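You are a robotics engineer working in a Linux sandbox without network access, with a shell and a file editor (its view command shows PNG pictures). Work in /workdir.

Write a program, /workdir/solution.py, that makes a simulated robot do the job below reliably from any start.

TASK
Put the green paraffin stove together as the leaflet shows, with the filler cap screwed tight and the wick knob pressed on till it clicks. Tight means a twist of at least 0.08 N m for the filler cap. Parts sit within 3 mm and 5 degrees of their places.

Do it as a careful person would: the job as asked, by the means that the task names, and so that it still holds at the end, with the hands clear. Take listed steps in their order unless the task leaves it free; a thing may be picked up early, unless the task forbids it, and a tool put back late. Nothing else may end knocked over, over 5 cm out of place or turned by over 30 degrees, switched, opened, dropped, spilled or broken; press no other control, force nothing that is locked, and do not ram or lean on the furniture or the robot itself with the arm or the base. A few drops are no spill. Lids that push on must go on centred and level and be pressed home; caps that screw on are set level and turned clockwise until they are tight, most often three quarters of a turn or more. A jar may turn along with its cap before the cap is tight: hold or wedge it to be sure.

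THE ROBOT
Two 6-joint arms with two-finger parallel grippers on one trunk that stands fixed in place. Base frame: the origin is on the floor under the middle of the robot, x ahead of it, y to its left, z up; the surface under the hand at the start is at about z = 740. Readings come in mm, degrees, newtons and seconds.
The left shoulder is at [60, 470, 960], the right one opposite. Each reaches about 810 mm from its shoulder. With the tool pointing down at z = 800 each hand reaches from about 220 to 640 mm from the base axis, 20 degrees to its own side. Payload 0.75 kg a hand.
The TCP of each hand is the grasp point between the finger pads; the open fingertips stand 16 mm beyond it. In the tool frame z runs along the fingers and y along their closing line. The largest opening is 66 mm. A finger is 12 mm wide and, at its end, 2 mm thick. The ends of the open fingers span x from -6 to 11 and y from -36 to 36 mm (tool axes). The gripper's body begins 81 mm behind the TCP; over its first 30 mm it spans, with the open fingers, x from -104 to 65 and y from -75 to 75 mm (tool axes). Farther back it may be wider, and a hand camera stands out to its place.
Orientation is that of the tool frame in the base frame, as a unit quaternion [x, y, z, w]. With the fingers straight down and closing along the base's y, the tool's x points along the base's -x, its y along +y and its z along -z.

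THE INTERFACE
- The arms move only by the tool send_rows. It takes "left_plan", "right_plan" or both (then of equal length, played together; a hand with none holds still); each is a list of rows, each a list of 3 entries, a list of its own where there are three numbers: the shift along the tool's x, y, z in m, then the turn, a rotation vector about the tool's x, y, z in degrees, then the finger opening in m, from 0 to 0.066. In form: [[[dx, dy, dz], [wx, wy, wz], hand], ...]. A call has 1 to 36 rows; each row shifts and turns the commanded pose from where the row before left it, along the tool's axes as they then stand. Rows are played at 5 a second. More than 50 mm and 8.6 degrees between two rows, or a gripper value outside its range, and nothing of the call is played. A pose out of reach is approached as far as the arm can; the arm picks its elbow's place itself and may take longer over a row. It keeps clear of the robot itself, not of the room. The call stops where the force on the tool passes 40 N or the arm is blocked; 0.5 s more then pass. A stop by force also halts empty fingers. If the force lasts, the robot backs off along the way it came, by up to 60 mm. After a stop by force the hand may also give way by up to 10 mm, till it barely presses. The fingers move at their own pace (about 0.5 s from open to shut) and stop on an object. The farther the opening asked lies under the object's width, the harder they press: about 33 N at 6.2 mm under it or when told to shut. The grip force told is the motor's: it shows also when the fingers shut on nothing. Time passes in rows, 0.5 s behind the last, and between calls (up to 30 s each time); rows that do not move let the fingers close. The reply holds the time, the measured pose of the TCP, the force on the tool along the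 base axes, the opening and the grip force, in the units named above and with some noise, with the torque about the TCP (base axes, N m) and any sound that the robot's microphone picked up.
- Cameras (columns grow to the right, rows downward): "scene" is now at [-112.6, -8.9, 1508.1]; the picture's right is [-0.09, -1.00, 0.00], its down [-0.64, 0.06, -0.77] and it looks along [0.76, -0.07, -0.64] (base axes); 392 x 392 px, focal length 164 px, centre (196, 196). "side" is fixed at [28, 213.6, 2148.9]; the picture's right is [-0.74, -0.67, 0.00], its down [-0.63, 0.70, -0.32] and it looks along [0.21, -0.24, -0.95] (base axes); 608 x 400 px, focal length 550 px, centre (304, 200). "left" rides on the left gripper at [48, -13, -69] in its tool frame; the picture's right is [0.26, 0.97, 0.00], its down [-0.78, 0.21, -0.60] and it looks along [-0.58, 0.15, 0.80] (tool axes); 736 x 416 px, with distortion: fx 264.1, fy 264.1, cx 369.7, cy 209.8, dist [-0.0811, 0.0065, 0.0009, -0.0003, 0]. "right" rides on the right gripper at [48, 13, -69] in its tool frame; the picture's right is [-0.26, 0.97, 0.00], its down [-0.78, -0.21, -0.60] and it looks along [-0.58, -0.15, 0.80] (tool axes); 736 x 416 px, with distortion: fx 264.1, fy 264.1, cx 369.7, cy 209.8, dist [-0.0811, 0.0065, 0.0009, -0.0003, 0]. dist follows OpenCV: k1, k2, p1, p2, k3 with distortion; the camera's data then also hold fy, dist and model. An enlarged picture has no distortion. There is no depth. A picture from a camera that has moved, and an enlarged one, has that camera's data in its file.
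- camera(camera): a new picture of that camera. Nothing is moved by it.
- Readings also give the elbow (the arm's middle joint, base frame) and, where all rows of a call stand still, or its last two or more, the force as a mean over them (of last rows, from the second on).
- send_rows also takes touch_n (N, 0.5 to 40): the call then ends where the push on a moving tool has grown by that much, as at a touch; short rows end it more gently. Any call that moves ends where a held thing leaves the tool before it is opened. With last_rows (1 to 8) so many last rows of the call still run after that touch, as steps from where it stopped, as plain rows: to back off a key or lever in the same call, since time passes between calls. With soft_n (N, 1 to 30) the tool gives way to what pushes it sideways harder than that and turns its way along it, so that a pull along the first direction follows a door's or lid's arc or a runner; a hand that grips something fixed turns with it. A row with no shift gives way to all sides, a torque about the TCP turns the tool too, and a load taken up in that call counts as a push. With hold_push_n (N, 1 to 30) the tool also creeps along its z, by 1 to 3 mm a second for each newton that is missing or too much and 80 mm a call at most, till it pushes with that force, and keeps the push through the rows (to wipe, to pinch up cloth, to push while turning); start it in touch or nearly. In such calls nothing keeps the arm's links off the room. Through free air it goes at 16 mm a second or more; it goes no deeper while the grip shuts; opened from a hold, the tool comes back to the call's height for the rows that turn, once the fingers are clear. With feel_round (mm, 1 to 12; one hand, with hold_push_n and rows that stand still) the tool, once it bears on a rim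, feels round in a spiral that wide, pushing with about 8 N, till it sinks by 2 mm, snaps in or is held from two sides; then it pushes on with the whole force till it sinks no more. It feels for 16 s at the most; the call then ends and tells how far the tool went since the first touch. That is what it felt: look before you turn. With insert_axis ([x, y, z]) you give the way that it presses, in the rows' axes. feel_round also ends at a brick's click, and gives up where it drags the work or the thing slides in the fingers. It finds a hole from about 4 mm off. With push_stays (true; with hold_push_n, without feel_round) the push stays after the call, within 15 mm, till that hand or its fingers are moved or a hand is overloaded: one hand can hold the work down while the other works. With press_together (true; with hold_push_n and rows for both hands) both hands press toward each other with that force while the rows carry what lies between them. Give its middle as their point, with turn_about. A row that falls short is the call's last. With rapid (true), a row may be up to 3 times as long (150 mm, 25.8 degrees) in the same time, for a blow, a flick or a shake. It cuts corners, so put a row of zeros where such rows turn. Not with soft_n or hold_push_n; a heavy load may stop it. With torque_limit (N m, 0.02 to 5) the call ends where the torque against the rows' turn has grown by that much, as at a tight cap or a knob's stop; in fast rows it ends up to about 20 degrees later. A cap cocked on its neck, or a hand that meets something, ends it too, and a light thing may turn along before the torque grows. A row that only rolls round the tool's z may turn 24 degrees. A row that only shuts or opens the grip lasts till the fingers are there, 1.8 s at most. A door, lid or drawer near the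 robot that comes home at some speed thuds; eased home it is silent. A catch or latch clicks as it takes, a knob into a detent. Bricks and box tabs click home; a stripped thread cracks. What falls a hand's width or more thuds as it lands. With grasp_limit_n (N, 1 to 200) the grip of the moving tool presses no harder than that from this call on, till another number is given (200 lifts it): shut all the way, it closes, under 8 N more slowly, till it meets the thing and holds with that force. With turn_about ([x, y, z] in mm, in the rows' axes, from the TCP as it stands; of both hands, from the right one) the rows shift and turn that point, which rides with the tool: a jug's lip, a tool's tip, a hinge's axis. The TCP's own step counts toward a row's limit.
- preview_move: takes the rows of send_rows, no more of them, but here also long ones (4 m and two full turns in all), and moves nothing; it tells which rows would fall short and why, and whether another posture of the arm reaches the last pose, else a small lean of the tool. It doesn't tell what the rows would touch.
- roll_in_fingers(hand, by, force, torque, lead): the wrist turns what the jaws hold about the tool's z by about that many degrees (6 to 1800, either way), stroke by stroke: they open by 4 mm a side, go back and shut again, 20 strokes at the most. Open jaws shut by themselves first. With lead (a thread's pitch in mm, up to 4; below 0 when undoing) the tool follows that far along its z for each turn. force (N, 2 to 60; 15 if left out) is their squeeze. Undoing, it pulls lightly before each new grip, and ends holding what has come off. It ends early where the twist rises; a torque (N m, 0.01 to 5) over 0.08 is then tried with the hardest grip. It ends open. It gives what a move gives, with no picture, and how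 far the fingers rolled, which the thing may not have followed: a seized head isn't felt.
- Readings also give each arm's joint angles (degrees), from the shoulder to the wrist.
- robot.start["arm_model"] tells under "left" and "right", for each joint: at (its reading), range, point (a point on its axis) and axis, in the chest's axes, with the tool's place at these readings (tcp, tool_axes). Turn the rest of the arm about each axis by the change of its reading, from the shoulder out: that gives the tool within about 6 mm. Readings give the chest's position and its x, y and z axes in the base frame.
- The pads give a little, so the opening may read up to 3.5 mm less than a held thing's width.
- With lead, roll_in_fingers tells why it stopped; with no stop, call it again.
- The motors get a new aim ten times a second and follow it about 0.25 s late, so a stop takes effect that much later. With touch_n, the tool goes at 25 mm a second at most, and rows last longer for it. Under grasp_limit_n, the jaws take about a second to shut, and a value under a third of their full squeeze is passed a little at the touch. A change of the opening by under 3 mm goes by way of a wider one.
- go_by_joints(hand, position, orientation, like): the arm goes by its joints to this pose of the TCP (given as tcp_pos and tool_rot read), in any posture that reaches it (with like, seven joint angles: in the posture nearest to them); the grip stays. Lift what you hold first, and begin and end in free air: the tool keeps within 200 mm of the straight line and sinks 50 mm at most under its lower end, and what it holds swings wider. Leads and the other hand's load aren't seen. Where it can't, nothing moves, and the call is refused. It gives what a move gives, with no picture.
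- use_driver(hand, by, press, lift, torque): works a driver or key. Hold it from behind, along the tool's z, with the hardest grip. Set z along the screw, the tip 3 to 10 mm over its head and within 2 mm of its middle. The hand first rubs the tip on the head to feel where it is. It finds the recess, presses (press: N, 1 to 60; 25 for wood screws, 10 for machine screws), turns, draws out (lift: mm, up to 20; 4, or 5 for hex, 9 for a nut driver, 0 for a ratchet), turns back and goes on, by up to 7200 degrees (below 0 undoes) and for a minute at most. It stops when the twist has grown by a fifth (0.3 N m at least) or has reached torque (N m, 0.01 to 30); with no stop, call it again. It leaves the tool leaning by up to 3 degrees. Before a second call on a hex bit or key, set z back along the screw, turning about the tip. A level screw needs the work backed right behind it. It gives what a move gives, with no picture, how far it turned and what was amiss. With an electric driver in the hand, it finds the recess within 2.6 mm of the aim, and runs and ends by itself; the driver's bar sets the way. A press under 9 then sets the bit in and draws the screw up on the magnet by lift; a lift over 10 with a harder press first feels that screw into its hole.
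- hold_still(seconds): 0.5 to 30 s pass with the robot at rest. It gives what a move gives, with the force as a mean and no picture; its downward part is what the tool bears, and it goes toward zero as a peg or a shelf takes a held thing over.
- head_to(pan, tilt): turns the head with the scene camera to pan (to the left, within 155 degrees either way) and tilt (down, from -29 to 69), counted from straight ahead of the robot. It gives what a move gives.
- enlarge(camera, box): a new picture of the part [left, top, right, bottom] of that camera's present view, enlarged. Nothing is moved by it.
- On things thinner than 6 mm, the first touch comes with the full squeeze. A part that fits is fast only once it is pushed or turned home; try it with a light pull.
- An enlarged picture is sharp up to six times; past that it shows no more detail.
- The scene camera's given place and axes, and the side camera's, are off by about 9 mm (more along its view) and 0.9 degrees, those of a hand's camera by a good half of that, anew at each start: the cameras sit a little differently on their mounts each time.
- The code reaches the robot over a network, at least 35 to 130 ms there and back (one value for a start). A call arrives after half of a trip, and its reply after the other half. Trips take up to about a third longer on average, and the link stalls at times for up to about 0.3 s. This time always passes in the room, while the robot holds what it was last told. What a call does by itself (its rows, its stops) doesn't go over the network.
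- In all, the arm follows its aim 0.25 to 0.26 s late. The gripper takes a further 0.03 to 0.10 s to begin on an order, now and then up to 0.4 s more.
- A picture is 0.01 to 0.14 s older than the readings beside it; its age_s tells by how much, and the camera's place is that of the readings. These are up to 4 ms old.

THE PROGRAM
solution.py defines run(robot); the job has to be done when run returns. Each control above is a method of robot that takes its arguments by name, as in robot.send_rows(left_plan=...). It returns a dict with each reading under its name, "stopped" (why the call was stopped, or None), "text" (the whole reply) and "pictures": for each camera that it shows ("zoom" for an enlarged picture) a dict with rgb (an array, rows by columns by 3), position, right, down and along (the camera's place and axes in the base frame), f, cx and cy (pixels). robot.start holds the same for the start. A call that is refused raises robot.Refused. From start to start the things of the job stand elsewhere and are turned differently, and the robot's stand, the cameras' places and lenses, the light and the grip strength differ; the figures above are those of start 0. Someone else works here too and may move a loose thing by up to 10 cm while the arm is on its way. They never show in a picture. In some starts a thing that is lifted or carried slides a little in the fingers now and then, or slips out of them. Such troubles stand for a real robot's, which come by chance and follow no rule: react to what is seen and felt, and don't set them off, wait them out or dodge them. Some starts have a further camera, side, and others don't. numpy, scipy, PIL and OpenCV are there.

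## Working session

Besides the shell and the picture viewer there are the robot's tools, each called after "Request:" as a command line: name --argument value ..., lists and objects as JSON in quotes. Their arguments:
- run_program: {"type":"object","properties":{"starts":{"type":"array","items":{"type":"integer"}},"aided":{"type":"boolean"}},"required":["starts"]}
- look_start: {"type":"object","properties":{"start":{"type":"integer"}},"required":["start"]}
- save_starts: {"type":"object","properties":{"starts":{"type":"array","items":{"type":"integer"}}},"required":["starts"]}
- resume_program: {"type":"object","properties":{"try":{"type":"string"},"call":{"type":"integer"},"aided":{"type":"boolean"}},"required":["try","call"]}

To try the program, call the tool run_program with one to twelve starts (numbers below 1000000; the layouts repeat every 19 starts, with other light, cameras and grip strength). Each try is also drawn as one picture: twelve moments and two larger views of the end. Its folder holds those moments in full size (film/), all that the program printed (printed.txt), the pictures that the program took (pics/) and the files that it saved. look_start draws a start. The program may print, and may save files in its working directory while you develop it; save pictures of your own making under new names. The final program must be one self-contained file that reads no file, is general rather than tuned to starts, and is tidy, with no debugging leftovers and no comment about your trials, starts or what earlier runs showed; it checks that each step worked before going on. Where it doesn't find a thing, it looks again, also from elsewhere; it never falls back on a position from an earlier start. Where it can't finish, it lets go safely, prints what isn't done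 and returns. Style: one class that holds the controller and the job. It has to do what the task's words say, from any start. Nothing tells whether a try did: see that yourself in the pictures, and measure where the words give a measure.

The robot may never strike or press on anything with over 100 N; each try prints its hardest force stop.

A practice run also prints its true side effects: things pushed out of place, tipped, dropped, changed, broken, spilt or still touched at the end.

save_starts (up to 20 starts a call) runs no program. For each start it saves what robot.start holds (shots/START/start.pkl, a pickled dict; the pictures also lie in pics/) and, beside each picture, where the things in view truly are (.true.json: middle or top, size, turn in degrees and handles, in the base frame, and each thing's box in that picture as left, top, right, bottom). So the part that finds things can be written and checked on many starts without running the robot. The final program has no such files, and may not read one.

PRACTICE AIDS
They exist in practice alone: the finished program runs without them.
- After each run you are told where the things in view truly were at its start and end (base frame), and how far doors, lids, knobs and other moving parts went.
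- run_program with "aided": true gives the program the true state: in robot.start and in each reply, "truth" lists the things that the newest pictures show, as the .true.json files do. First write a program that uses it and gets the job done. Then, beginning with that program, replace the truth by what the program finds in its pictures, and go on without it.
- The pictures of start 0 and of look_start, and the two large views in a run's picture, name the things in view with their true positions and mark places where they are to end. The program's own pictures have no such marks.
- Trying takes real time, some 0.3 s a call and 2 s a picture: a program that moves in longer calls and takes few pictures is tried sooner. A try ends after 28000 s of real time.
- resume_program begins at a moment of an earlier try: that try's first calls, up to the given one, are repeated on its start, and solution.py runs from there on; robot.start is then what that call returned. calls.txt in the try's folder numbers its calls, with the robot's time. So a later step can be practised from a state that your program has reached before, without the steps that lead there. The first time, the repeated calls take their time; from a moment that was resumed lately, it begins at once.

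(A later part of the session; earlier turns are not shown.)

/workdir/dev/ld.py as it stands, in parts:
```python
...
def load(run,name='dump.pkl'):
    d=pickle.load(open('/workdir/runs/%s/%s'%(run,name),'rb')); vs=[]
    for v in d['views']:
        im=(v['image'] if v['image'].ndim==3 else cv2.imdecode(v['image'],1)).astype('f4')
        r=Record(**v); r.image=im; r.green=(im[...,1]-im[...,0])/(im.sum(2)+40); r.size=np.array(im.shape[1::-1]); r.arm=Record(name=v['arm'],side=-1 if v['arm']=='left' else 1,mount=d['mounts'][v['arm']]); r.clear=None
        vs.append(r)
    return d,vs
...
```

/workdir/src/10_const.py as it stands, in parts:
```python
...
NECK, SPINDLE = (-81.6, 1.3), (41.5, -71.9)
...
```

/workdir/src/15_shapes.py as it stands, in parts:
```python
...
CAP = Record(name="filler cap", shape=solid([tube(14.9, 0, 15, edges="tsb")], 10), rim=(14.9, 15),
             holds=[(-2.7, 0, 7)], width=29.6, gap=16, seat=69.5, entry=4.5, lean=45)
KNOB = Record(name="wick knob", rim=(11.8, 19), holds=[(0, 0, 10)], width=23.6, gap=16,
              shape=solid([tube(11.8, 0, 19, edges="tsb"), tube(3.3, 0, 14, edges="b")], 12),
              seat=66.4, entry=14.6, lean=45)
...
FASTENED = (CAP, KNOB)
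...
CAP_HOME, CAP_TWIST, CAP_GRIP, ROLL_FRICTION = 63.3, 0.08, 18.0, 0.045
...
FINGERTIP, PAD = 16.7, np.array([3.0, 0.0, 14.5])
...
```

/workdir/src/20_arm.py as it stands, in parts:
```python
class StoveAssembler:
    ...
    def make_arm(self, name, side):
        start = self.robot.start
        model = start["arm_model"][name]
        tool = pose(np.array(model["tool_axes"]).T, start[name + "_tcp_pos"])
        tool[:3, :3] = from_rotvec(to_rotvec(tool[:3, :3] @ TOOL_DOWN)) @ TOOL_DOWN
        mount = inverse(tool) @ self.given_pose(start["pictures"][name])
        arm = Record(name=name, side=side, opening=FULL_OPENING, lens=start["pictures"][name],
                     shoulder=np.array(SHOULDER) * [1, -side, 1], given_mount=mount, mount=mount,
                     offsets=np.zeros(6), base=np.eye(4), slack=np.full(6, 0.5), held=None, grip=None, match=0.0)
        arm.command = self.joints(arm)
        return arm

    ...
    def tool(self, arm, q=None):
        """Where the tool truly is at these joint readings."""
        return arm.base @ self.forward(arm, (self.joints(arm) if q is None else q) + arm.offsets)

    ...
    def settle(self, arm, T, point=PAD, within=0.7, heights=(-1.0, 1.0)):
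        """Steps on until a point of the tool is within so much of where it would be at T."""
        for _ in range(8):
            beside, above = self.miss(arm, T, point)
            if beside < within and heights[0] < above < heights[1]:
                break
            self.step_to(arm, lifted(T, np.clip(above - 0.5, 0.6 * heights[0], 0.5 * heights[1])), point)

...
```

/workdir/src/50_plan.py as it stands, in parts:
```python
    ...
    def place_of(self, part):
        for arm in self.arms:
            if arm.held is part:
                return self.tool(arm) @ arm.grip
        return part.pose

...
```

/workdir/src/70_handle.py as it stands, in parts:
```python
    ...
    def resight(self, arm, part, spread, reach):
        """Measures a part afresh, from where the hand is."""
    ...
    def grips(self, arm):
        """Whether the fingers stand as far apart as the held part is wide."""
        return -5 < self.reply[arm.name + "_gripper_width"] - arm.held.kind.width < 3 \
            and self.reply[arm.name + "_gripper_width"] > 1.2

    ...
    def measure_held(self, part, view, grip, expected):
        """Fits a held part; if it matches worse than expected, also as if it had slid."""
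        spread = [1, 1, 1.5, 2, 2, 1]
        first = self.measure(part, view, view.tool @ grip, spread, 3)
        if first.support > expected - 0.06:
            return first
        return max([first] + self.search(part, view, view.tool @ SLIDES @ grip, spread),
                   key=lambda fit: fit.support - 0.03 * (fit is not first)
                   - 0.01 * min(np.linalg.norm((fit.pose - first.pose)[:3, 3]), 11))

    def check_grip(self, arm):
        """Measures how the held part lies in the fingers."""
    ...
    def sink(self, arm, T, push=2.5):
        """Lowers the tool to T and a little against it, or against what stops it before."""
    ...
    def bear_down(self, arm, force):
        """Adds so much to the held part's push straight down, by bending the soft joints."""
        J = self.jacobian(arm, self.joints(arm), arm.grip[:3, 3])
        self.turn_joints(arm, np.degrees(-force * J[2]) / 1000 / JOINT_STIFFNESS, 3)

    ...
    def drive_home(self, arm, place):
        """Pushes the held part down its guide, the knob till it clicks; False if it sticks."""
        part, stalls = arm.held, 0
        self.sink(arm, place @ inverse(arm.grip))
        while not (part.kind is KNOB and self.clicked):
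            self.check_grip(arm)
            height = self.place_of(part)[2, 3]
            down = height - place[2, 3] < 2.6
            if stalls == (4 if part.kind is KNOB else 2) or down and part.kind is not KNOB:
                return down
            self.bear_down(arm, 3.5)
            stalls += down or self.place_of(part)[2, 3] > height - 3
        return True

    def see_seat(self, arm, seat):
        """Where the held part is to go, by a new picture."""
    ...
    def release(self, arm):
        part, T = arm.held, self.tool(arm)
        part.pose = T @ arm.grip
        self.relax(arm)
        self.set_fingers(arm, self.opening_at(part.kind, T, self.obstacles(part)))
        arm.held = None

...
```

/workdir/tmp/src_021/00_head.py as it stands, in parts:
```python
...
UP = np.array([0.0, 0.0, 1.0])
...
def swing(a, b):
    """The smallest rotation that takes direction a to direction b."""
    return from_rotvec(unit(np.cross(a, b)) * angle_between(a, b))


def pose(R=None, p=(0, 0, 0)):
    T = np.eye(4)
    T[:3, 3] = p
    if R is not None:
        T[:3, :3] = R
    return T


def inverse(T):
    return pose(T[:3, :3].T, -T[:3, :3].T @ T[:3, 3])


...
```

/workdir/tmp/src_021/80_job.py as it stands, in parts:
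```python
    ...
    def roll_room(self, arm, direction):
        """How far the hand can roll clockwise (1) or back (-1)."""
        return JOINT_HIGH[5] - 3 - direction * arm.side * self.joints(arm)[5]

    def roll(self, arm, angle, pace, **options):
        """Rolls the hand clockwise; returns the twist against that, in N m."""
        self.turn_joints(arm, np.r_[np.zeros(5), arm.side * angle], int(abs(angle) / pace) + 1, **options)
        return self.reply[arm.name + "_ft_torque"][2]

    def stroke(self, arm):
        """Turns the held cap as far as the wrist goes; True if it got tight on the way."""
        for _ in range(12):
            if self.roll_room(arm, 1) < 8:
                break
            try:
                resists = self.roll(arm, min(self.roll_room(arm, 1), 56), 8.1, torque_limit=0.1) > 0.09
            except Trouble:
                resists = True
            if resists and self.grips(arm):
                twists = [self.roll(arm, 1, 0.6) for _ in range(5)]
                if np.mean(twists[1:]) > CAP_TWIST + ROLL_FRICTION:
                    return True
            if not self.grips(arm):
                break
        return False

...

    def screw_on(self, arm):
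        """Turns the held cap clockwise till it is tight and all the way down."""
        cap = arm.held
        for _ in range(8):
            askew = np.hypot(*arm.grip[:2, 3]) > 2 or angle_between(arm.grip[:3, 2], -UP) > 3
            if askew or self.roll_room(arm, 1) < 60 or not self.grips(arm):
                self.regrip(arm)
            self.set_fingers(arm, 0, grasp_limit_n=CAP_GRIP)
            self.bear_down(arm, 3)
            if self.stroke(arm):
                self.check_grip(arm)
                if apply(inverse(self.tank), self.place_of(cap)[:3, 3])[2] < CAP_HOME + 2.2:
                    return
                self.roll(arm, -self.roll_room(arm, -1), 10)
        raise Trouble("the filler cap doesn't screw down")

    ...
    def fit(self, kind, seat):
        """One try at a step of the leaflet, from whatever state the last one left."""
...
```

```bash
cd /workdir && for r in runs/01[89]_* runs/02*; do echo -n "${r#runs/}: "; grep -v "step miss" $r/log.txt | awk '/PICK/{printf " %s:", substr($4,1,4)} /ENTER False/{printf "e"} /HOME False/{printf "h"} /HOME True/{printf "+"} /TROUBLE/{printf "!"} /RELAY/{printf "r"} END{print ""}'; done; grep -v "fit \|held " runs/019_start29/log.txt | sed -n '/MARK part6/,/MARK part7/p' | cut -c1-150 | tail -42
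```

```text
018_start0:  fill:e+ wick:+ narr:e+ wide:+ flam:e+ heat:+ post:h!!r post:+ post:hee!hhhe+ post:heh+ pot:+
018_start12:  fill:r fill:+ wick:e+ narr:+ wide:+ flam:ee+ heat:+ post:e+ post:h!!r post:+ post:+ pot:+
018_start7:  fill:r fill:e+ wick:r wick:+ narr:e+ wide:+ flam:r flam:+ heat:r heat:+ post:+ post:r post:h+ post:r post:+ pot:+
018_start9:  fill:r fill:e+ wick:+ narr:ee+ wide:+ flam:+ heat:+ post:+ post:+ post:+ pot:e+
019_start21:  fill:+ wick:r wick:+ narr:+ wide:+ flam:+ heat:r heat:+ post:+ post:r post:+ post:h+ pot:! pot:+
019_start24: !!!!!!
019_start29:  fill:r fill:+ wick:+ narr:+ wide:+ flam:+ heat:! heat:+ post:+ post:r post:+ post:+ pot:+
019_start35:  fill:r fill:+ wick:+ narr:! narr:!!!!!
019_start37: !!!!!!
020_start0:  post: narr: wick: fill: flam: wide:
020_start12:  post: heat: pot:
020_start3:  post: narr: fill: flam:
020_start9:  wick: flam: narr: post: wide:
021_start0:  narr: narr:! narr:! narr:! narr:! narr:+ post: post:r post:! post:! post:! post:! post:! post:! post:! post:!
021_start12:  wide: wide:+ post: post:r post:! post:+
021_start18:  fill:! fill:! fill:! fill:! fill:! fill:! fill:! fill:!
021_start3:  wide: wide:r wide:+ post: post:+
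021_start5:  fill:r fill:+ wick:+
021_start6:  fill:+ wick:+
021_start9:  wick: wick:+ narr: narr:+ post: post:! post:! post:! post:! post:+
[486 681] MARK part6 real 1357
[486 681] PICK post right (0, 0, 88) 45 264 at [ 426.28 -294.4   751.77]
[490 696]   step miss [0.74 2.53 4.07] lag [ 0.23  0.26  0.05  0.15 -0.02  0.02]
[491 697]   step miss [-0.99 -1.16 -2.27] lag [ 0.19  0.33  0.49  0.17 -0.29 -0.02]
[492 698]   step miss [-0.78 -1.06  0.5 ] lag [ 0.08  0.16  1.14  0.12 -0.25 -0.01]
[493 699]   step miss [1.01 0.57 0.2 ] lag [ 0.01  0.17  0.77  0.16 -0.11  0.08]
[494 700]   step miss [1.21 0.36 1.73] lag [-0.14  0.22 -0.06  0.14  0.25 -0.12]
[495 701]   step miss [-0.33  0.3  -2.18] lag [-0.08  0.45  0.02  0.13  0.04  0.12]
[496 702]   step miss [-0.8  -0.33  0.49] lag [ 0.04  0.3   0.36  0.16  0.05 -0.18]
[497 703]   step miss [0.18 0.25 0.26] lag [ 0.07  0.32  0.52  0.12  0.11 -0.54]
[499 704]   step miss [0.9  0.68 0.93] lag [ 0.05  0.29 -0.11  0.15  0.17 -0.33]
[500 705]   step miss [-0.23 -0.16 -0.93] lag [ 0.05  0.35  0.    0.13  0.05 -0.07]
[502 707]   step miss [-1.05 -1.38 -2.92] lag [-0.02  2.66  0.28  0.17 -0.57 -0.24]
[503 708]   step miss [-0.54 -0.24  0.4 ] lag [-0.05  2.53  0.8   0.22 -0.56  0.12]
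[504 709]   step miss [0.35 0.57 0.67] lag [ 0.04  2.61  0.52  0.22 -0.34 -0.16]
[505 710]   step miss [ 0.16 -0.38 -0.31] lag [ 0.01  2.56  0.53  0.23 -0.51  0.07]
[506 712]   step miss [-0.07 -0.17  1.07] lag [-0.04  2.51  0.54  0.22 -0.29  0.26]
[507 712] picked width 10.8 22.4 grip [65.05  0.34 75.97]
[507 712] MARK held6 real 1431
[512 725]   step miss [-1.3  -1.48 -0.61] lag [ 0.07  3.52 -0.46 -0.48  0.78  0.24]
[513 726]   step miss [-1.28  1.89  0.67] lag [ 0.35  0.77 -0.1  -0.25  0.43  0.18]
[514 727]   step miss [ 1.2  -1.18 -2.04] lag [ 0.19  0.57  0.75 -0.1  -0.38 -0.02]
[515 728]   step miss [-1.24 -2.25 -1.25] lag [-0.08  0.15  1.57 -0.06 -0.65  0.05]
[516 729]   step miss [-0.1  -0.81 -1.31] lag [-0.1   0.27  1.05 -0.07  0.41 -0.17]
[517 729]   step miss [-0.2   0.06 -0.39] lag [-0.13  0.24  1.2   0.07  0.13 -0.27]
[518 730]   step miss [0.43 1.13 0.42] lag [-0.06  0.34  0.68  0.08  0.25 -0.28]
[519 731]   step miss [ 0.61  0.55 -3.1 ] lag [ 0.01  0.32  1.41  0.23 -0.75 -0.44]
[519 731] ENTER True [ 0.61  0.55 22.57] tilt 0.2
[522 734] SINK from [ 0.61  0.55 22.57] to [ 0.42  0.75 12.67] F [-9.0, -6.8, 1.6]
[524 735]   bear 3.5 foot [69.08 -4.26 62.91] F [-13.3, -13.2, -0.2]
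[526 736]   bear 3.5 foot [68.8  -2.19 59.71] F [-2.5, -1.3, 5.5]
[527 736] HOME True clicked False [-1.91 -1.06 -0.2 ]
[530 740]   step miss [-0.04  0.63  3.33] lag [ 0.08  2.53  1.71 -0.11 -0.6   0.09]
[531 741]   step miss [-0.8   0.28 -1.96] lag [ 0.18  2.46  2.21 -0.08 -1.    0.03]
[532 742]   step miss [0.41 0.77 6.21] lag [ 0.21  2.36  1.36 -0.01 -0.36 -0.01]
[533 742]   step miss [ 0.09  0.32 -0.57] lag [ 0.24  2.3   1.68 -0.05 -0.79  0.11]
[534 744]   step miss [ 0.23 -0.65 -5.31] lag [ 0.13  0.22  1.6   0.18 -0.71 -0.15]
[538 746] INSPECT post [0.14 0.02 0.19] tilt 0.3
[538 746] MOUNTED 6 True
[538 746] MARK part7 real 1527
```

```bash
cd /workdir && python3 - <<'EOF'
def sub(f,a,b,n=1):
    s=open('src/'+f).read(); assert s.count(a)>=1,(f,a); open('src/'+f,'w').write(s.replace(a,b,n))
sub('70_handle.py','''        """Pushes the held part down its guide, the knob till it clicks; False if it sticks."""
        part, stalls = arm.held, 0
        self.sink(arm, place @ inverse(arm.grip))
        while not (part.kind is KNOB and self.clicked):
            self.check_grip(arm)
            height = self.place_of(part)[2, 3]
            down = height - place[2, 3] < 2.6
            if stalls == (4 if part.kind is KNOB else 2) or down and part.kind is not KNOB:
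                return down
            self.bear_down(arm, 3.5)
            stalls += down or self.place_of(part)[2, 3] > height - 3
        return True
''','''        """Pushes the held part down its guide, the knob till it clicks; False if it sticks.
        A loose part that binds past halfway slides home once it is let go."""
        part, stalls = arm.held, 0
        self.sink(arm, place @ inverse(arm.grip))
        while not (part.kind is KNOB and self.clicked):
            self.check_grip(arm)
            height = (self.place_of(part) - place)[2, 3]
            down = height < (part.kind.entry / 2 if stalls and part.kind not in FASTENED else 2.6)
            if stalls == (4 if part.kind is KNOB else 2) or down and part.kind is not KNOB:
                return down
            self.bear_down(arm, 3.5)
            stalls += down or (self.place_of(part) - place)[2, 3] > height - 3
        return True
''')
EOF
grep -v "step miss" runs/019_start29/log.txt | grep -B4 -A6 "pic 459\|pic 221 " | cut -c1-150; python3 dev/mont.py 2 1 runs/019_start29/o0459_SHIELD.jpg runs/019_start29/o0221_CAP.jpg; (time python3 dev/mock.py) > tmp/m1.txt 2>&1 &
```

```text
[218 368]   roll 1 q6 28.2 Mz 0.25 w 27.6 z 55.6
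[219 369]   roll 1 q6 27.6 Mz 0.22 w 27.6 z 56.0
[220 370]   roll 1 q6 26.4 Mz 0.13 w 27.6 z 55.7
[220 370] STROKE True
[221 370] held CAP pic 221 sup 0.48/23 d [-0.8  3.7 -5.8 -6.3 -2.7 -0. ] tilt 7.7
[226 377] MOUNTED 0 True
[226 377] MARK part1 real 679
[226 377] PICK wick knob right (0, 0, 10) 25 24 at [376.38   3.23 751.79]
[229 386] fit KNOB pic 229 sup 0.58/73 d [-1.3 -0.3  0.5  0.1 -0.1 -0. ] tilt 0.1
[236 393] fit KNOB pic 236 sup 0.67/72 d [-0.3  0.2 -0.6  0.  -0.1  0. ] tilt 0.2
[248 403] held KNOB pic 248 sup 0.63/66 d [-0.   0.   1.3  0.3 -0.2 -0. ] tilt 0.1
--
[447 639] picked width 2.4 23.0 grip [47.43 46.75 65.25]
[447 639] MARK held5 real 1228
[449 648] held SHIELD pic 449 sup 0.70/104 d [-1.  -0.5  2.3 -0.   0.8 -0. ] tilt 0.7
[450 648] fit TANK pic 450 sup 0.62/13 d [ 0.2 -0.   0.  -0.  -0.   0.1] tilt 0.0
[459 658] held SHIELD pic 459 sup 0.71/115 d [ 1.8  1.7 -8.2  4.  -7.8  0.1] tilt 9.1
[460 658] fit TANK pic 460 sup 0.98/19 d [ 0.   0.1  0.   0.  -0.  -0.4] tilt 0.0
[475 672] ENTER True [-0.37 -0.45  4.07] tilt 0.8
[477 674] SINK from [-0.37 -0.45  4.07] to [0.69 0.38 1.12] F [-5.3, -5.0, 2.9]
[478 674] held SHIELD pic 478 sup 0.75/90 d [ 0.  -0.1 -0.3 -0.6 -0.3  0. ] tilt 0.4
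[478 674] HOME True clicked False [ 1.14 -0.39  0.87]
[485 681] fit SHIELD pic 485 sup 0.88/104 d [-1.9 -0.2  0.  -0.1 -1.  -0. ] tilt 0.8
```

View /workdir/tmp/a.png

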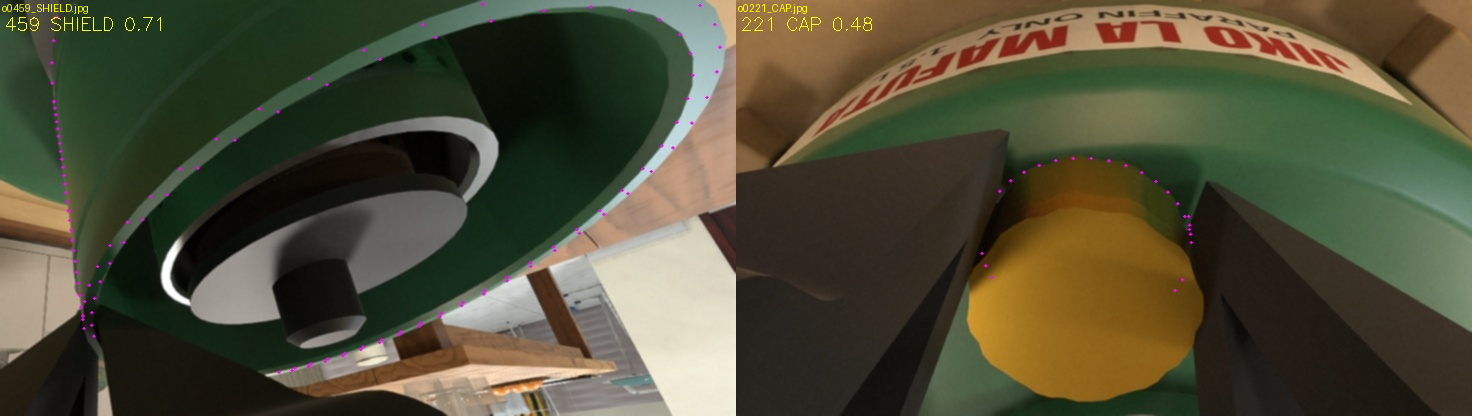

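```bash
cd /workdir && for r in runs/01[89]_* runs/021*; do echo -n "${r#runs/}: "; grep -v "step miss" $r/log.txt | awk '/ roll /{ if($4!="1") printf "%s:%s/%s ", $4,$8,$12; else printf "(%s) ",$8} /STROKE/{printf "%s; ",$4} /held CAP/{h=$8" "$10" "$11" "$12" "$13} /MOUNTED 0/{print h; exit}' | cut -c1-600; echo; done; cat tmp/m1.txt | cut -c1-260
```

```text
018_start0: 56:0.02/67.5 56:0.0/66.7 56:0.0/65.8 56:0.02/65.3 56:0.02/65.0 44:0.02/64.7 False; -330:-0.01/64.6 56:0.04/67.9 56:-0.04/67.6 56:0.0/67.4 56:0.0/66.6 56:0.03/66.4 50:0.0/65.3 False; -330:-0.05/65.7 56:-0.05/65.2 56:0.02/64.8 56:-0.02/64.3 56:0.05/63.9 56:0.02/63.5 51:0.07/63.1 False; -330:0.06/63.2 56:0.02/63.3 (0.14) (0.2) (0.14) (0.18) (0.19) True; 0.73/68 [-1. -2.1 1.4 0.1

018_start12: 56:0.04/65.6 56:0.04/65.4 56:0.04/64.9 56:0.02/63.3 56:0.02/63.2 43:0.01/62.8 False; -330:0.01/63.2 56:0.0/65.9 56:0.08/65.6 56:0.04/65.2 56:0.02/64.9 56:0.02/64.4 51:0.03/64.2 False; -330:-0.01/64.6 56:-0.02/64.7 56:0.04/64.2 56:0.06/63.1 56:0.01/62.7 56:0.02/62.3 50:0.06/62.0 False; -330:0.01/62.8 56:0.01/63.2 (0.13) (0.15) (0.16) (0.18) (0.19) True; 0.74/65 [-0.4 0.3 -0.3 0.5

018_start7: -6:0.03/69.2 56:0.12/68.9 (0.09) (0.04) (0.06) (0.03) (0.11) 56:0.08/68.6 56:0.13/68.2 (0.03) (0.03) (-0.01) (0.04) (0.01) 56:0.08/67.9 56:0.13/67.2 (0.02) (0.04) (0.04) (0.09) (0.06) 35:0.1/67.0 (0.08) (0.07) (0.0) (0.01) (0.04) False; -335:0.01/66.2 56:0.09/67.9 56:0.08/67.5 56:0.09/67.0 56:0.09/66.7 56:0.05/66.5 50:0.12/66.2 (0.07) (0.06) (0.0) (0.03) (0.0) False; -335:0.02/66.2 56:0.03/64.7 56:0.02/64.4 56:0.07/63.8 56:-0.01/63.6 56:0.14/63.1 (0.12) (0.11) (0.04) (0.13) (0.11) 45:0.11/62.7 (0.07) (0.13) (0.06) (0.06) (0.09) False; -335:0.01/62.7 56:0.1/62.8 (0.1) (0.19) (0.06) (0.1) (0.18)

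018_start9: 56:0.0/68.0 56:-0.04/67.5 56:-0.03/67.2 56:-0.02/66.7 56:0.01/66.1 43:-0.01/65.8 False; -330:0.04/65.8 56:0.11/67.2 (0.08) (0.08) (0.08) (0.09) (0.06) 56:0.1/66.6 (-0.01) (0.14) (0.09) (-0.02) (0.16) 56:0.1/66.1 (0.04) (0.04) (0.02) (0.0) (0.01) 56:0.07/65.8 56:0.12/65.5 (0.07) (0.04) (0.02) (0.02) (0.0) 30:-0.01/65.4 False; -330:-0.01/65.1 56:0.11/65.5 (0.01) (0.03) (0.01) (-0.03) (0.09) 56:0.12/65.0 (0.09) (-0.04) (0.11) (-0.04) (0.08) 56:-0.01/64.3 56:0.02/64.1 56:0.09/63.9 40:0.08/63.4 False; -330:0.03/63.3 56:-0.01/63.1 (0.15) (0.14) (0.14) (0.15) (0.2) True; 0.75/66 [-0.3 -0. 0.1 0.1

019_start21: 56:0.09/68.0 56:0.1/67.6 (0.09) (0.11) (0.04) (0.08) (0.01) 56:0.04/66.5 56:0.05/66.1 56:0.04/65.8 37:0.03/65.3 False; -330:-0.05/66.9 56:0.09/66.7 56:0.04/66.5 56:0.06/66.2 56:0.03/65.6 56:0.02/65.3 50:0.04/65.1 False; -330:-0.04/67.2 56:0.07/63.7 56:0.03/63.4 56:-0.01/62.9 56:0.0/62.7 56:0.05/62.4 50:0.08/61.9 False; -330:0.03/63.6 56:0.02/62.9 (0.18) (0.25) (0.24) (0.17) (0.15) True; 0.75/67 [-0.5 -0.1 0.2 -0.1

019_start24: 

019_start29: 56:0.02/68.6 56:0.04/68.1 56:0.0/67.8 56:0.03/67.3 56:0.05/66.6 42:0.03/66.5 False; -330:-0.02/59.1 56:0.03/61.1 56:0.04/60.0 56:0.04/59.6 56:0.05/59.2 56:0.07/57.5 50:0.12/58.0 (0.09) (0.08) (0.03) (0.07) (0.01) False; -335:0.0/56.5 56:0.04/62.5 56:0.04/61.0 56:0.07/60.7 56:-0.01/60.0 56:0.11/59.7 (0.08) (0.04) (0.03) (0.05) (0.09) 45:0.06/59.5 False; -330:-0.02/55.0 56:0.06/63.6 56:0.18/61.7 (0.16) (0.17) (0.13) (0.13) (-0.01) (0.16) (0.17) (0.25) (0.22) (0.13) True; 0.48/23 [-0.8 3.7 -5.8 -6.3

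019_start35: 56:0.1/68.4 (0.06) (0.04) (0.05) (0.1) (0.08) 56:0.07/68.1 56:0.05/67.6 56:0.07/66.8 56:0.07/66.3 38:0.07/66.2 False; -330:-0.01/66.7 56:0.01/65.7 56:0.08/65.3 56:0.03/64.9 56:0.06/64.7 56:0.03/64.0 52:0.06/63.8 False; -331:0.02/64.6 56:0.02/65.3 56:0.04/65.1 56:-0.02/64.6 56:-0.03/64.3 56:0.05/63.7 51:0.0/63.4 False; -330:0.0/64.9 56:-0.01/62.7 (0.15) (0.23) (0.28) (0.18) (0.32) True; 0.81/66 [ 0.2 -0.3 0.2

019_start37: 

021_start0: 
021_start12: 
021_start18: 

021_start3: 
021_start5: 56:0.07/66.9 56:0.06/66.5 56:-0.03/65.7 56:0.1/65.3 (0.1) (0.05) (0.07) (0.07) (0.07) 56:0.05/64.5 40:0.01/64.4 False; -330:0.03/64.2 56:-0.01/66.1 56:0.0/65.8 56:0.04/65.3 56:0.04/65.0 56:0.02/65.0 50:-0.01/64.7 False; -330:0.05/64.7 56:0.03/64.7 56:0.01/64.4 56:0.06/63.8 56:0.07/63.5 56:-0.03/63.2 51:0.04/63.0 False; -329:0.01/63.2 56:0.01/63.2 (0.23) (0.2) (0.19) (0.12) (0.12) True; 0.71/65 [-0.8 2.1 0.3 0.

021_start6: 56:0.02/67.7 56:0.1/67.4 (0.06) (0.08) (0.12) (0.09) (0.04) 56:0.06/66.6 56:0.02/66.1 56:0.02/65.7 40:0.07/65.4 False; -330:-0.06/64.2 56:0.11/67.3 (0.1) (0.05) (0.06) (0.1) (0.06) 56:0.03/66.9 56:0.04/66.6 56:0.06/66.3 56:0.04/66.0 45:0.06/65.7 False; -330:-0.01/64.3 56:0.04/64.9 56:0.07/63.6 56:0.1/63.3 (-0.02) (0.02) (0.03) (0.01) (0.03) 56:0.05/62.8 56:0.05/62.4 45:0.1/62.0 (0.06) (0.04) (0.04) (0.01) (0.06) False; -335:-0.02/60.7 56:0.02/63.7 (0.22) (0.22) (0.22) (0.31) (0.22) True; 0.69/65 [-0.3 1.2 1. 0.2

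021_start9: 
0 [425. -30.] 545s 364calls 84pics cpu11 cap:r0/12(e68) knob:r15/12(e78) narr:l20/8(e51) wide:l25/10(e61) spre:r10/4(e52) shie:r15/5(e67) post:r20/6(e46) post:r15/5(e46) post:r0/3(e66) supp:l20/6(e36)
1 [425.  20.] 587s 384calls 88pics cpu15 cap:r10/11* cap:r0/3(e48) knob:r5/5(e47) narr:l10/4(e52) wide:l15/7(e61) spre:r20/7(e52) shie:r25/6(e66) post:r30/11(e47) post:r25/10(e44) post:r0/3(e48) supp:l10/5(e50)
```

```bash
cd /workdir && for r in runs/01[789]_* runs/021*; do echo -n "${r#runs/}: "; grep -v "step miss" $r/log.txt | awk '/ roll /{ if($4!="1") {if($4>0) t+=$4; if(n){printf "p%.2f ",m/4; n=0;m=0}} else {n++; if(n>1)m+=$8; if(n==1) printf "[%d]",t; if(n==5){printf "p%.2f ",m/4; n=0;m=0}}} /SAID.*stopped/{printf "STOP%d ",t} /STROKE True/{printf "TRUE"} /MOUNTED 0/{exit}' | cut -c1-600; echo; done; grep -h "SAID.*stopped" runs/019_start29/log.txt | cut -c1-250; grep -i "cap" runs/018_start7/printed.txt | head; ls runs/018_start7
```

```text
017_start0: 
017_start12: 
017_start3: 
017_start9: 
018_start0: STOP1041 [1041]p0.18 TRUE

018_start12: STOP1040 [1040]p0.17 TRUE

018_start7: [56]p0.06 [168]p0.02 [280]p0.06 [315]p0.03 [645]p0.02 [925]p0.10 [970]p0.08 [1026]p0.13 TRUE

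018_start9: [379]p0.08 [435]p0.09 [491]p0.02 [603]p0.02 [689]p0.03 [745]p0.03 STOP1009 [1009]p0.16 TRUE

019_start21: [112]p0.06 STOP1033 [1033]p0.20 TRUE

019_start24: 
019_start29: [652]p0.05 [932]p0.05 [1089]p0.11 STOP1089 [1089]p0.19 TRUE

019_start35: [56]p0.07 STOP1037 [1037]p0.25 TRUE

019_start37: 
021_start0: 
021_start12: STOP0 

021_start18: 
021_start3: 
021_start5: [224]p0.07 STOP1037 [1037]p0.16 TRUE

021_start6: [112]p0.08 [376]p0.07 [813]p0.02 [970]p0.04 STOP1026 [1026]p0.24 TRUE

021_start9: 
[214] SAID send_rows ['stopped in row 4 (left hand): the torque grew by the amount asked; the commanded pose is now the measured one']
calls.txt
dump.pkl
film
film.png
log.txt
marks.pkl
o0025_CAP.jpg
o0032_CAP.jpg
o0037_CAP.jpg
o0040_CAP.jpg
o0054_CAP.jpg
o0061_CAP.jpg
o0073_CAP.jpg
o0076_CAP.jpg
o0077_TANK.jpg
o0088_CAP.jpg
o0089_TANK.jpg
o0103_CAP.jpg
o0107_CAP.jpg
o0145_CAP.jpg
o0163_CAP.jpg
o0186_CAP.jpg
o0197_CAP.jpg
o0207_KNOB.jpg
o0214_KNOB.jpg
o0219_KNOB.jpg
o0221_KNOB.jpg
o0236_KNOB.jpg
o0243_KNOB.jpg
o0255_KNOB.jpg
o0257_KNOB.jpg
o0258_TANK.jpg
o0275_KNOB.jpg
o0277_KNOB.jpg
o0287_NARROW.jpg
o0294_NARROW.jpg
o0301_NARROW.jpg
o0303_NARROW.jpg
o0304_TANK.jpg
o0323_NARROW.jpg
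o0324_TANK.jpg
o0340_NARROW.jpg
o0348_NARROW.jpg
o0349_TANK.jpg
o0351_WIDE.jpg
o0358_WIDE.jpg
o0370_WIDE.jpg
o0372_WIDE.jpg
o0373_TANK.jpg
o0380_WIDE.jpg
o0381_TANK.jpg
o0397_WIDE.jpg
o0405_WIDE.jpg
o0406_TANK.jpg
o0409_SPREADER.jpg
o0416_SPREADER.jpg
o0428_SPREADER.jpg
o0430_SPREADER.jpg
o0444_SPREADER.jpg
o0453_SPREADER.jpg
o0465_SPREADER.jpg
o0467_SPREADER.jpg
o0468_TANK.jpg
o0469_NARROW.jpg
o0486_SPREADER.jpg
o0494_SPREADER.jpg
o0495_TANK.jpg
o0498_SHIELD.jpg
o0506_SHIELD.jpg
o0513_SHIELD.jpg
o0515_SHIELD.jpg
o0529_SHIELD.jpg
o0537_SHIELD.jpg
o0543_SHIELD.jpg
o0545_SHIELD.jpg
o0546_TANK.jpg
o0555_SHIELD.jpg
o0556_TANK.jpg
o0564_SHIELD.jpg
o0572_SHIELD.jpg
o0573_TANK.jpg
o0575_POST.jpg
o0584_POST.jpg
o0592_POST.jpg
o0594_POST.jpg
o0595_TANK.jpg
o0618_POST.jpg
o0628_POST.jpg
o0629_TANK.jpg
o0632_POST.jpg
o0641_POST.jpg
o0651_POST.jpg
o0653_POST.jpg
o0668_POST.jpg
o0677_POST.jpg
o0682_POST.jpg
o0684_POST.jpg
o0685_TANK.jpg
o0701_POST.jpg
o0703_POST.jpg
o0705_POST.jpg
o0710_POST.jpg
o0711_TANK.jpg
o0733_POST.jpg
o0743_POST.jpg
o0744_TANK.jpg
o0747_POST.jpg
o0756_POST.jpg
o0765_POST.jpg
o0767_POST.jpg
o0783_POST.jpg
o0793_POST.jpg
o0805_POST.jpg
o0807_POST.jpg
o0808_TANK.jpg
o0826_POST.jpg
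o0836_POST.jpg
o0837_TANK.jpg
o0839_SUPPORT.jpg
o0846_SUPPORT.jpg
o0851_SUPPORT.jpg
o0853_SUPPORT.jpg
o0854_TANK.jpg
o0866_SUPPORT.jpg
o0874_SUPPORT.jpg
o0875_TANK.jpg
pics
printed.txt
solution.py
```

```bash
cd /workdir && python3 - <<'EOF'
import pickle
st=pickle.load(open('shots/0/start.pkl','rb')); print([j['range'] for j in st['arm_model']['left']['joints']] if 'joints' in st['arm_model']['left'] else st['arm_model']['left'])
def sub(f,a,b,n=1):
    s=open('src/'+f).read(); assert s.count(a)>=1,(f,a); open('src/'+f,'w').write(s.replace(a,b,n))
s=open('src/80_job.py').read()
a=s.index('    def stroke(self, arm):'); b=s.index('    def screw_on(self, arm):')
s=s[:a]+'''    def twist(self, arm):
        """The twist that the cap resists with, over a few slow degrees."""
        return np.mean([self.roll(arm, 1, 0.6) for _ in range(5)][1:]) - ROLL_FRICTION

    def stroke(self, arm):
        """Turns the held cap as far as the wrist goes; True if it got tight on the way."""
        for _ in range(12):
            if self.roll_room(arm, 1) < 8 or not self.grips(arm):
                break
            try:
                resists, trials = self.roll(arm, min(self.roll_room(arm, 1), 56), 8.1, torque_limit=0.1) > 0.09, 3
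            except Trouble:
                resists, trials = True, 1
            if resists and self.grips(arm) and all(self.twist(arm) > CAP_TWIST for _ in range(trials)):
                return True
        return False

    def on_neck(self, cap):
        """The cap's pose on its thread, as near as may be to where it is thought to be."""
        height = np.clip((self.place_of(cap) - self.tank)[2, 3], CAP_HOME, CAP.seat)
        return self.tank @ pose(p=(*NECK, height))

    def centre_on(self, arm, cap, within, heights):
        """Sets the open hand upright around the cap."""
        R, axis = self.tool(arm)[:3, :3], UP * (PAD[2] + CAP.holds[0][2])
        R = swing(R[:, 2], -UP) @ R
        self.settle(arm, pose(R, cap.pose[:3, 3] - R @ axis), axis, within, heights)

    def regrip(self, arm):
        """Opens, rolls back, and takes the cap anew on the hand's own axis."""
        cap = arm.held
        self.release(arm)
        cap.pose = self.on_neck(cap)
        self.centre_on(arm, cap, 5, (-2, 5))
        self.roll(arm, -self.roll_room(arm, -1), 22)
        self.resight(arm, cap, [2.5, 2.5, 3, 0.5, 0.5, 1], 4)
        self.centre_on(arm, cap, 1, (-1, 1.5))
        arm.grip, arm.held = inverse(self.tool(arm)) @ cap.pose, cap

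'''+s[b:]
open('src/80_job.py','w').write(s)
sub('80_job.py','''            if self.stroke(arm):
                self.check_grip(arm)
''','''            if self.stroke(arm):
                arm.grip = inverse(self.tool(arm)) @ self.on_neck(cap)
                self.check_grip(arm)
''')
sub('70_handle.py','''                   key=lambda fit: fit.support - 0.03 * (fit is not first)
''','''                   key=lambda fit: fit.support * fit.count / (fit.count + 10) - 0.03 * (fit is not first)
''')
EOF
sleep 240; cat tmp/m1.txt | cut -c1-300
```

```text
{'at': [55.91, 37.05, 0.0, 44.23, 0.15, 99.61, 55.79], 'range': [[-175.0, 175.0], [-104.0, 70.0], [0.0, 0.0], [2.0, 178.0], [-175.0, 175.0], [-105.0, 126.0], [-175.0, 175.0]], 'point': [[60.0, 470.0, -48.1], [60.0, 470.0, 0.0], [60.0, 470.0, 0.0], [188.0, 281.0, 203.6], [298.8, 117.3, 233.9], [354.2, 35.4, 249.1], [353.0, 36.6, 144.3]], 'axis': [[0.0, 0.0, -1.0], [0.8281, 0.5605, 0.0], [0.0, 0.0, 0.0], [0.8281, 0.5605, 0.0], [-0.5541, 0.8186, -0.1516], [0.8283, 0.5602, -0.0025], [0.0108, -0.0114, 0.9999]], 'slides': [False, False, False, False, False, False, False], 'tcp': [352.1, 37.7, 49.3], 'tool_axes': [[-0.9999, 0.0016, 0.01], [0.0017, 0.9999, 0.0114], [-0.01, 0.0114, -0.9999]]}
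0 [425. -30.] 545s 364calls 84pics cpu11 cap:r0/12(e68) knob:r15/12(e78) narr:l20/8(e51) wide:l25/10(e61) spre:r10/4(e52) shie:r15/5(e67) post:r20/6(e46) post:r15/5(e46) post:r0/3(e66) supp:l20/6(e36)
1 [425.  20.] 587s 384calls 88pics cpu15 cap:r10/11* cap:r0/3(e48) knob:r5/5(e47) narr:l10/4(e52) wide:l15/7(e61) spre:r20/7(e52) shie:r25/6(e66) post:r30/11(e47) post:r25/10(e44) post:r0/3(e48) supp:l10/5(e50)
2 [475. 170.] 647s 437calls 96pics cpu30 cap:l0/5(e93) knob:r20/11* knob:l10/6(e53) narr:l0/3(e65) wide:l20/5(e91) spre:l20/5(e88) shie:r25/9* shie:l0/3(e67) post:l35/10(e87) post:r0/3* post:l0/3(e84) post:r40/15(e49) supp:l0/4(e72)
3 [425.  70.] 679s 443calls 96pics cpu32 cap:r0/3* cap:l0/4(e81) knob:r15/8(e47) narr:l10/4(e69) wide:l5/4(e61) spre:r30/11(e51) shie:r35/10(e64) post:r0/3* post:l15/5(e51) post:r0/3* post:l0/3(e76) post:r10/4(e47) supp:l0/4(e59)
4 [425. 120.] 666s 452calls 96pics cpu37 cap:r25/8* cap:l0/5(e93) knob:r25/16(e47) narr:l0/3(e68) wide:l0/3(e68) spre:l20/7(e90) shie:l25/6(e98) post:r0/3* post:l10/4(e55) post:r0/3* post:l0/3(e87) post:r25/6(e56) supp:l0/4(e73)
5 [425. 120.] 698s 473calls 100pics cpu43 cap:l20/33* cap:l0/3(e93) knob:l10/8(e55) narr:l0/3(e68) wide:l0/3(e68) spre:l20/6(e90) shie:r0/4* shie:l0/4(e70) post:r0/3* post:l10/4(e55) post:r0/3* post:l0/3(e87) post:r25/6(e56) supp:l0/3(e73)
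6 [425.  20.] 560s 369calls 84pics cpu14 cap:l0/4(e66) knob:r40/38(e48) narr:l10/4(e52) wide:l15/8(e61) spre:r20/9(e52) shie:r25/6(e66) post:r30/11(e47) post:r25/10(e44) post:r0/3(e48) supp:l10/6(e50)
7 [525. 170.] 766s 512calls 108pics cpu33 cap:l10/4* cap:l0/3(e82) knob:r30/13* knob:l20/7(e53) narr:l20/6(e78) wide:l10/4(e64) spre:r15/16* spre:l15/5(e69) shie:r45/29* shie:l40/16(e94) post:l40/16(e80) post:r5/4* post:l5/4(e76) post:r15/5* post:l10/4(e56) supp:l0/3(e56)
8 [425. 120.] 662s 450calls 96pics cpu38 cap:l0/10(e93) knob:l10/7(e55) narr:l0/3(e68) wide:l0/3(e68) spre:l25/8(e95) shie:r0/3* shie:l0/4(e70) post:r0/3* post:l10/4(e55) post:r0/3* post:l0/3(e87) post:r25/6(e56) supp:l0/3(e73)
9 [475. 270.] 543s 381calls 88pics cpu11 cap:l15/11* cap:l0/3(e109) knob:l0/3(e63) narr:l10/4(e94) wide:l0/3(e83) spre:l10/7(e91) shie:l30/8(e115) post:l15/5(e77) post:l20/7(e114) post:l30/7(e111) supp:l0/3(e89)
10 [525.  20.] 636s 414calls 92pics cpu27 cap:r35/10* cap:l0/6(e30) knob:r25/9(e47) narr:l25/9(e47) wide:l30/11(e57) spre:r35/12(e48) shie:r35/9(e56) post:r45/17(e36) post:r15/5* post:l10/4(e48) post:r20/6(e54) supp:l30/12(e46)
11 [425. -30.] 537s 360calls 84pics cpu10 cap:r0/3(e68) knob:r5/19(e64) narr:r20/5(e72) wide:l25/10(e61) spre:r10/4(e52) shie:r15/5(e67) post:r20/6(e46) post:r15/5(e46) post:r0/3(e66) supp:l30/11(e44)
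12 [475.  20.] 538s 360calls 84pics cpu17 cap:r0/4(e25) knob:r15/10(e47) narr:l20/6(e55) wide:l25/7(e64) spre:l20/6(e51) shie:r30/8(e63) post:r40/14(e49) post:r35/12(e50) post:r10/4(e51) supp:l20/8(e48)
13 [475. 170.] 701s 462calls 100pics cpu32 cap:r5/9* cap:l0/3(e93) knob:r5/4* knob:l10/4(e54) narr:l20/5(e91) wide:l0/3(e66) spre:r25/6* spre:l0/3(e62) shie:l35/11(e104) post:l35/10(e87) post:r0/3* post:l0/3(e84) post:r40/15(e49) supp:l0/3(e72)
```

```bash
cd /workdir && python3 - <<'EOF'
def sub(f,a,b,n=1):
    s=open('src/'+f).read(); assert s.count(a)>=1,(f,a); open('src/'+f,'w').write(s.replace(a,b,n))
sub('80_job.py','''            if resists and self.grips(arm) and all(self.twist(arm) > CAP_TWIST for _ in range(trials)):
''','''            if resists and all(self.grips(arm) and self.roll_room(arm, 1) > -4 and self.twist(arm) > CAP_TWIST
                               for _ in range(trials)):
''')
EOF
sleep 100; tail -n +15 tmp/m1.txt | cut -c1-300; grep -h "PICK\|RELAY" runs/021_start6/log.txt runs/021_start5/log.txt runs/021_start18/log.txt | cut -c1-150 | head -12
```

```text
14 [425. 120.] 766s 503calls 104pics cpu43 cap:r0/3* cap:l0/3(e93) knob:r30/15(e56) narr:l25/6(e98) wide:l0/3(e68) spre:r10/5* spre:l0/3(e65) shie:r0/3* shie:l0/4(e70) post:r0/3* post:l10/4(e55) post:r0/3* post:l0/3(e87) post:r25/6(e56) supp:l0/3(e73)
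15 [475. 120.] 713s 468calls 100pics cpu36 cap:r5/4* cap:l0/4(e83) knob:r35/13(e48) narr:l20/6(e81) wide:l5/4(e61) spre:l10/4(e65) shie:r30/8* shie:l15/5(e76) post:r0/3* post:l15/5(e47) post:r0/3* post:l0/3(e75) post:r30/10(e51) supp:l0/3(e60)
16 [475. 120.] 765s 493calls 104pics cpu39 cap:r0/3* cap:l0/3(e83) knob:r35/10(e48) narr:l0/3(e51) wide:l5/4(e61) spre:r25/8* spre:l15/5(e72) shie:r35/10* shie:l15/5(e76) post:r0/3* post:l15/5(e47) post:r0/3* post:l0/3(e75) post:r30/10(e51) supp:l0/3(e60)
[75 213] PICK filler cap left [-2.7  0.   7. ] 0 0.0 at [281.83  11.6  752.7 ] tilt 0 cost 4
[190 389] PICK wick knob right [ 0.  0. 13.] 40 64.0 at [586.44   7.68 752.63] tilt 0 cost 40
[75 182] PICK filler cap left [-2.7  0.   8.5] 20 300.0 at [572.05  77.44 751.36] tilt 0 cost 29
[95 220] RELAY [293.22   1.78 751.4 ] [0. 0. 1.]
[108 244] PICK filler cap left [-2.7  0.   7. ] 0 156.0 at [293.53   2.75 751.03] tilt 0 cost 4
[201 383] PICK wick knob left [ 0.  0. 10.] 5 0.0 at [280.8  132.13 751.4 ] tilt 0 cost 8
[79 219] PICK filler cap right [-2.7  0.   7. ] 0 -53.3220507240373 at [321.75 -82.21 747.08] tilt 31 cost 15
[121 286] PICK filler cap right [-2.7  0.   7. ] 0 49.470153409640325 at [321.6  -83.11 747.76] tilt 31 cost 17
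[163 349] PICK filler cap right [-2.7  0.   7. ] 0 -1.2153244096194362 at [321.68 -82.98 748.18] tilt 31 cost 15
[205 411] PICK filler cap right [-2.7  0.   7. ] 0 49.8453305046976 at [321.24 -82.92 747.33] tilt 31 cost 16
[248 474] PICK filler cap right [-2.7  0.   7. ] 0 50.00943802414171 at [321.42 -83.42 748.  ] tilt 31 cost 16
[290 536] PICK filler cap right [-2.7  0.   7. ] 0 -0.312273687356012 at [321.63 -82.88 748.01] tilt 32 cost 15
```

```bash
cd /workdir && tail -n +18 tmp/m1.txt | cut -c1-300; pgrep -af mock; sed -n 1,75p src/80_job.py; python3 -c "exec(open('dev/ld.py').read()); print('src loads')"
```

```text
17 [425. 120.] 722s 477calls 100pics cpu40 cap:r0/3* cap:l0/3(e93) knob:r25/10(e46) narr:l0/3(e68) wide:l0/3(e68) spre:l20/8(e90) shie:r0/4* shie:l0/4(e70) post:r0/3* post:l10/4(e55) post:r0/3* post:l0/3(e87) post:r25/6(e56) supp:l0/3(e73)
18 [475. -30.] 556s 387calls 84pics cpu10 cap:r0/3(e56) knob:r10/6(e55) narr:r15/5(e49) wide:l30/11(e56) spre:r15/7(e45) shie:r25/6(e69) post:r30/11(e48) post:r25/9(e52) post:r0/3(e50) supp:l40/16(e46)

real	8m39.469s
user	8m38.315s
sys	0m0.073s

    # ---------------------------------------------------------- screwing the cap on

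    def roll_room(self, arm, direction):
        """How far the hand can roll clockwise (1) or back (-1)."""
        return JOINT_HIGH[5] - 3 - direction * arm.side * self.joints(arm)[5]

    def roll(self, arm, angle, pace, **options):
        """Rolls the hand clockwise; returns the twist against that, in N m."""
        self.turn_joints(arm, np.r_[np.zeros(5), arm.side * angle], int(abs(angle) / pace) + 1, **options)
        return self.reply[arm.name + "_ft_torque"][2]

    def twist(self, arm):
        """The twist that the cap resists with, over a few slow degrees."""
        return np.mean([self.roll(arm, 1, 0.6) for _ in range(5)][1:]) - ROLL_FRICTION

    def stroke(self, arm):
        """Turns the held cap as far as the wrist goes; True if it got tight on the way."""
        for _ in range(12):
            if self.roll_room(arm, 1) < 8 or not self.grips(arm):
                break
            try:
                resists, trials = self.roll(arm, min(self.roll_room(arm, 1), 56), 8.1, torque_limit=0.1) > 0.09, 3
            except Trouble:
                resists, trials = True, 1
            if resists and all(self.grips(arm) and self.roll_room(arm, 1) > -4 and self.twist(arm) > CAP_TWIST
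                               for _ in range(trials)):
                return True
        return False

    def on_neck(self, cap):
        """The cap's pose on its thread, as near as may be to where it is thought to be."""
        height = np.clip((self.place_of(cap) - self.tank)[2, 3], CAP_HOME, CAP.seat)
        return self.tank @ pose(p=(*NECK, height))

    def centre_on(self, arm, cap, within, heights):
        """Sets the open hand upright around the cap."""
        R, axis = self.tool(arm)[:3, :3], UP * (PAD[2] + CAP.holds[0][2])
        R = swing(R[:, 2], -UP) @ R
        self.settle(arm, pose(R, cap.pose[:3, 3] - R @ axis), axis, within, heights)

    def regrip(self, arm):
        """Opens, rolls back, and takes the cap anew on the hand's own axis."""
        cap = arm.held
        self.release(arm)
        cap.pose = self.on_neck(cap)
        self.centre_on(arm, cap, 5, (-2, 5))
        self.roll(arm, -self.roll_room(arm, -1), 22)
        self.resight(arm, cap, [2.5, 2.5, 3, 0.5, 0.5, 1], 4)
        self.centre_on(arm, cap, 1, (-1, 1.5))
        arm.grip, arm.held = inverse(self.tool(arm)) @ cap.pose, cap

    def screw_on(self, arm):
        """Turns the held cap clockwise till it is tight and all the way down."""
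        cap = arm.held
        for _ in range(8):
            askew = np.hypot(*arm.grip[:2, 3]) > 2 or angle_between(arm.grip[:3, 2], -UP) > 3
            if askew or self.roll_room(arm, 1) < 60 or not self.grips(arm):
                self.regrip(arm)
            self.set_fingers(arm, 0, grasp_limit_n=CAP_GRIP)
            self.bear_down(arm, 3)
            if self.stroke(arm):
                arm.grip = inverse(self.tool(arm)) @ self.on_neck(cap)
                self.check_grip(arm)
                if apply(inverse(self.tank), self.place_of(cap)[:3, 3])[2] < CAP_HOME + 2.2:
                    return
                self.roll(arm, -self.roll_room(arm, -1), 10)
        raise Trouble("the filler cap doesn't screw down")

    # --------------------------------------------------------------------- the job

    def fetch(self, kind, seat):
        """Takes a part of this kind in the hand that can seat it, by way of the board if need be."""
        for _ in range(4):
            plan = min((self.plan(part, self.tank @ seat) for part in self.parts
src loads
```

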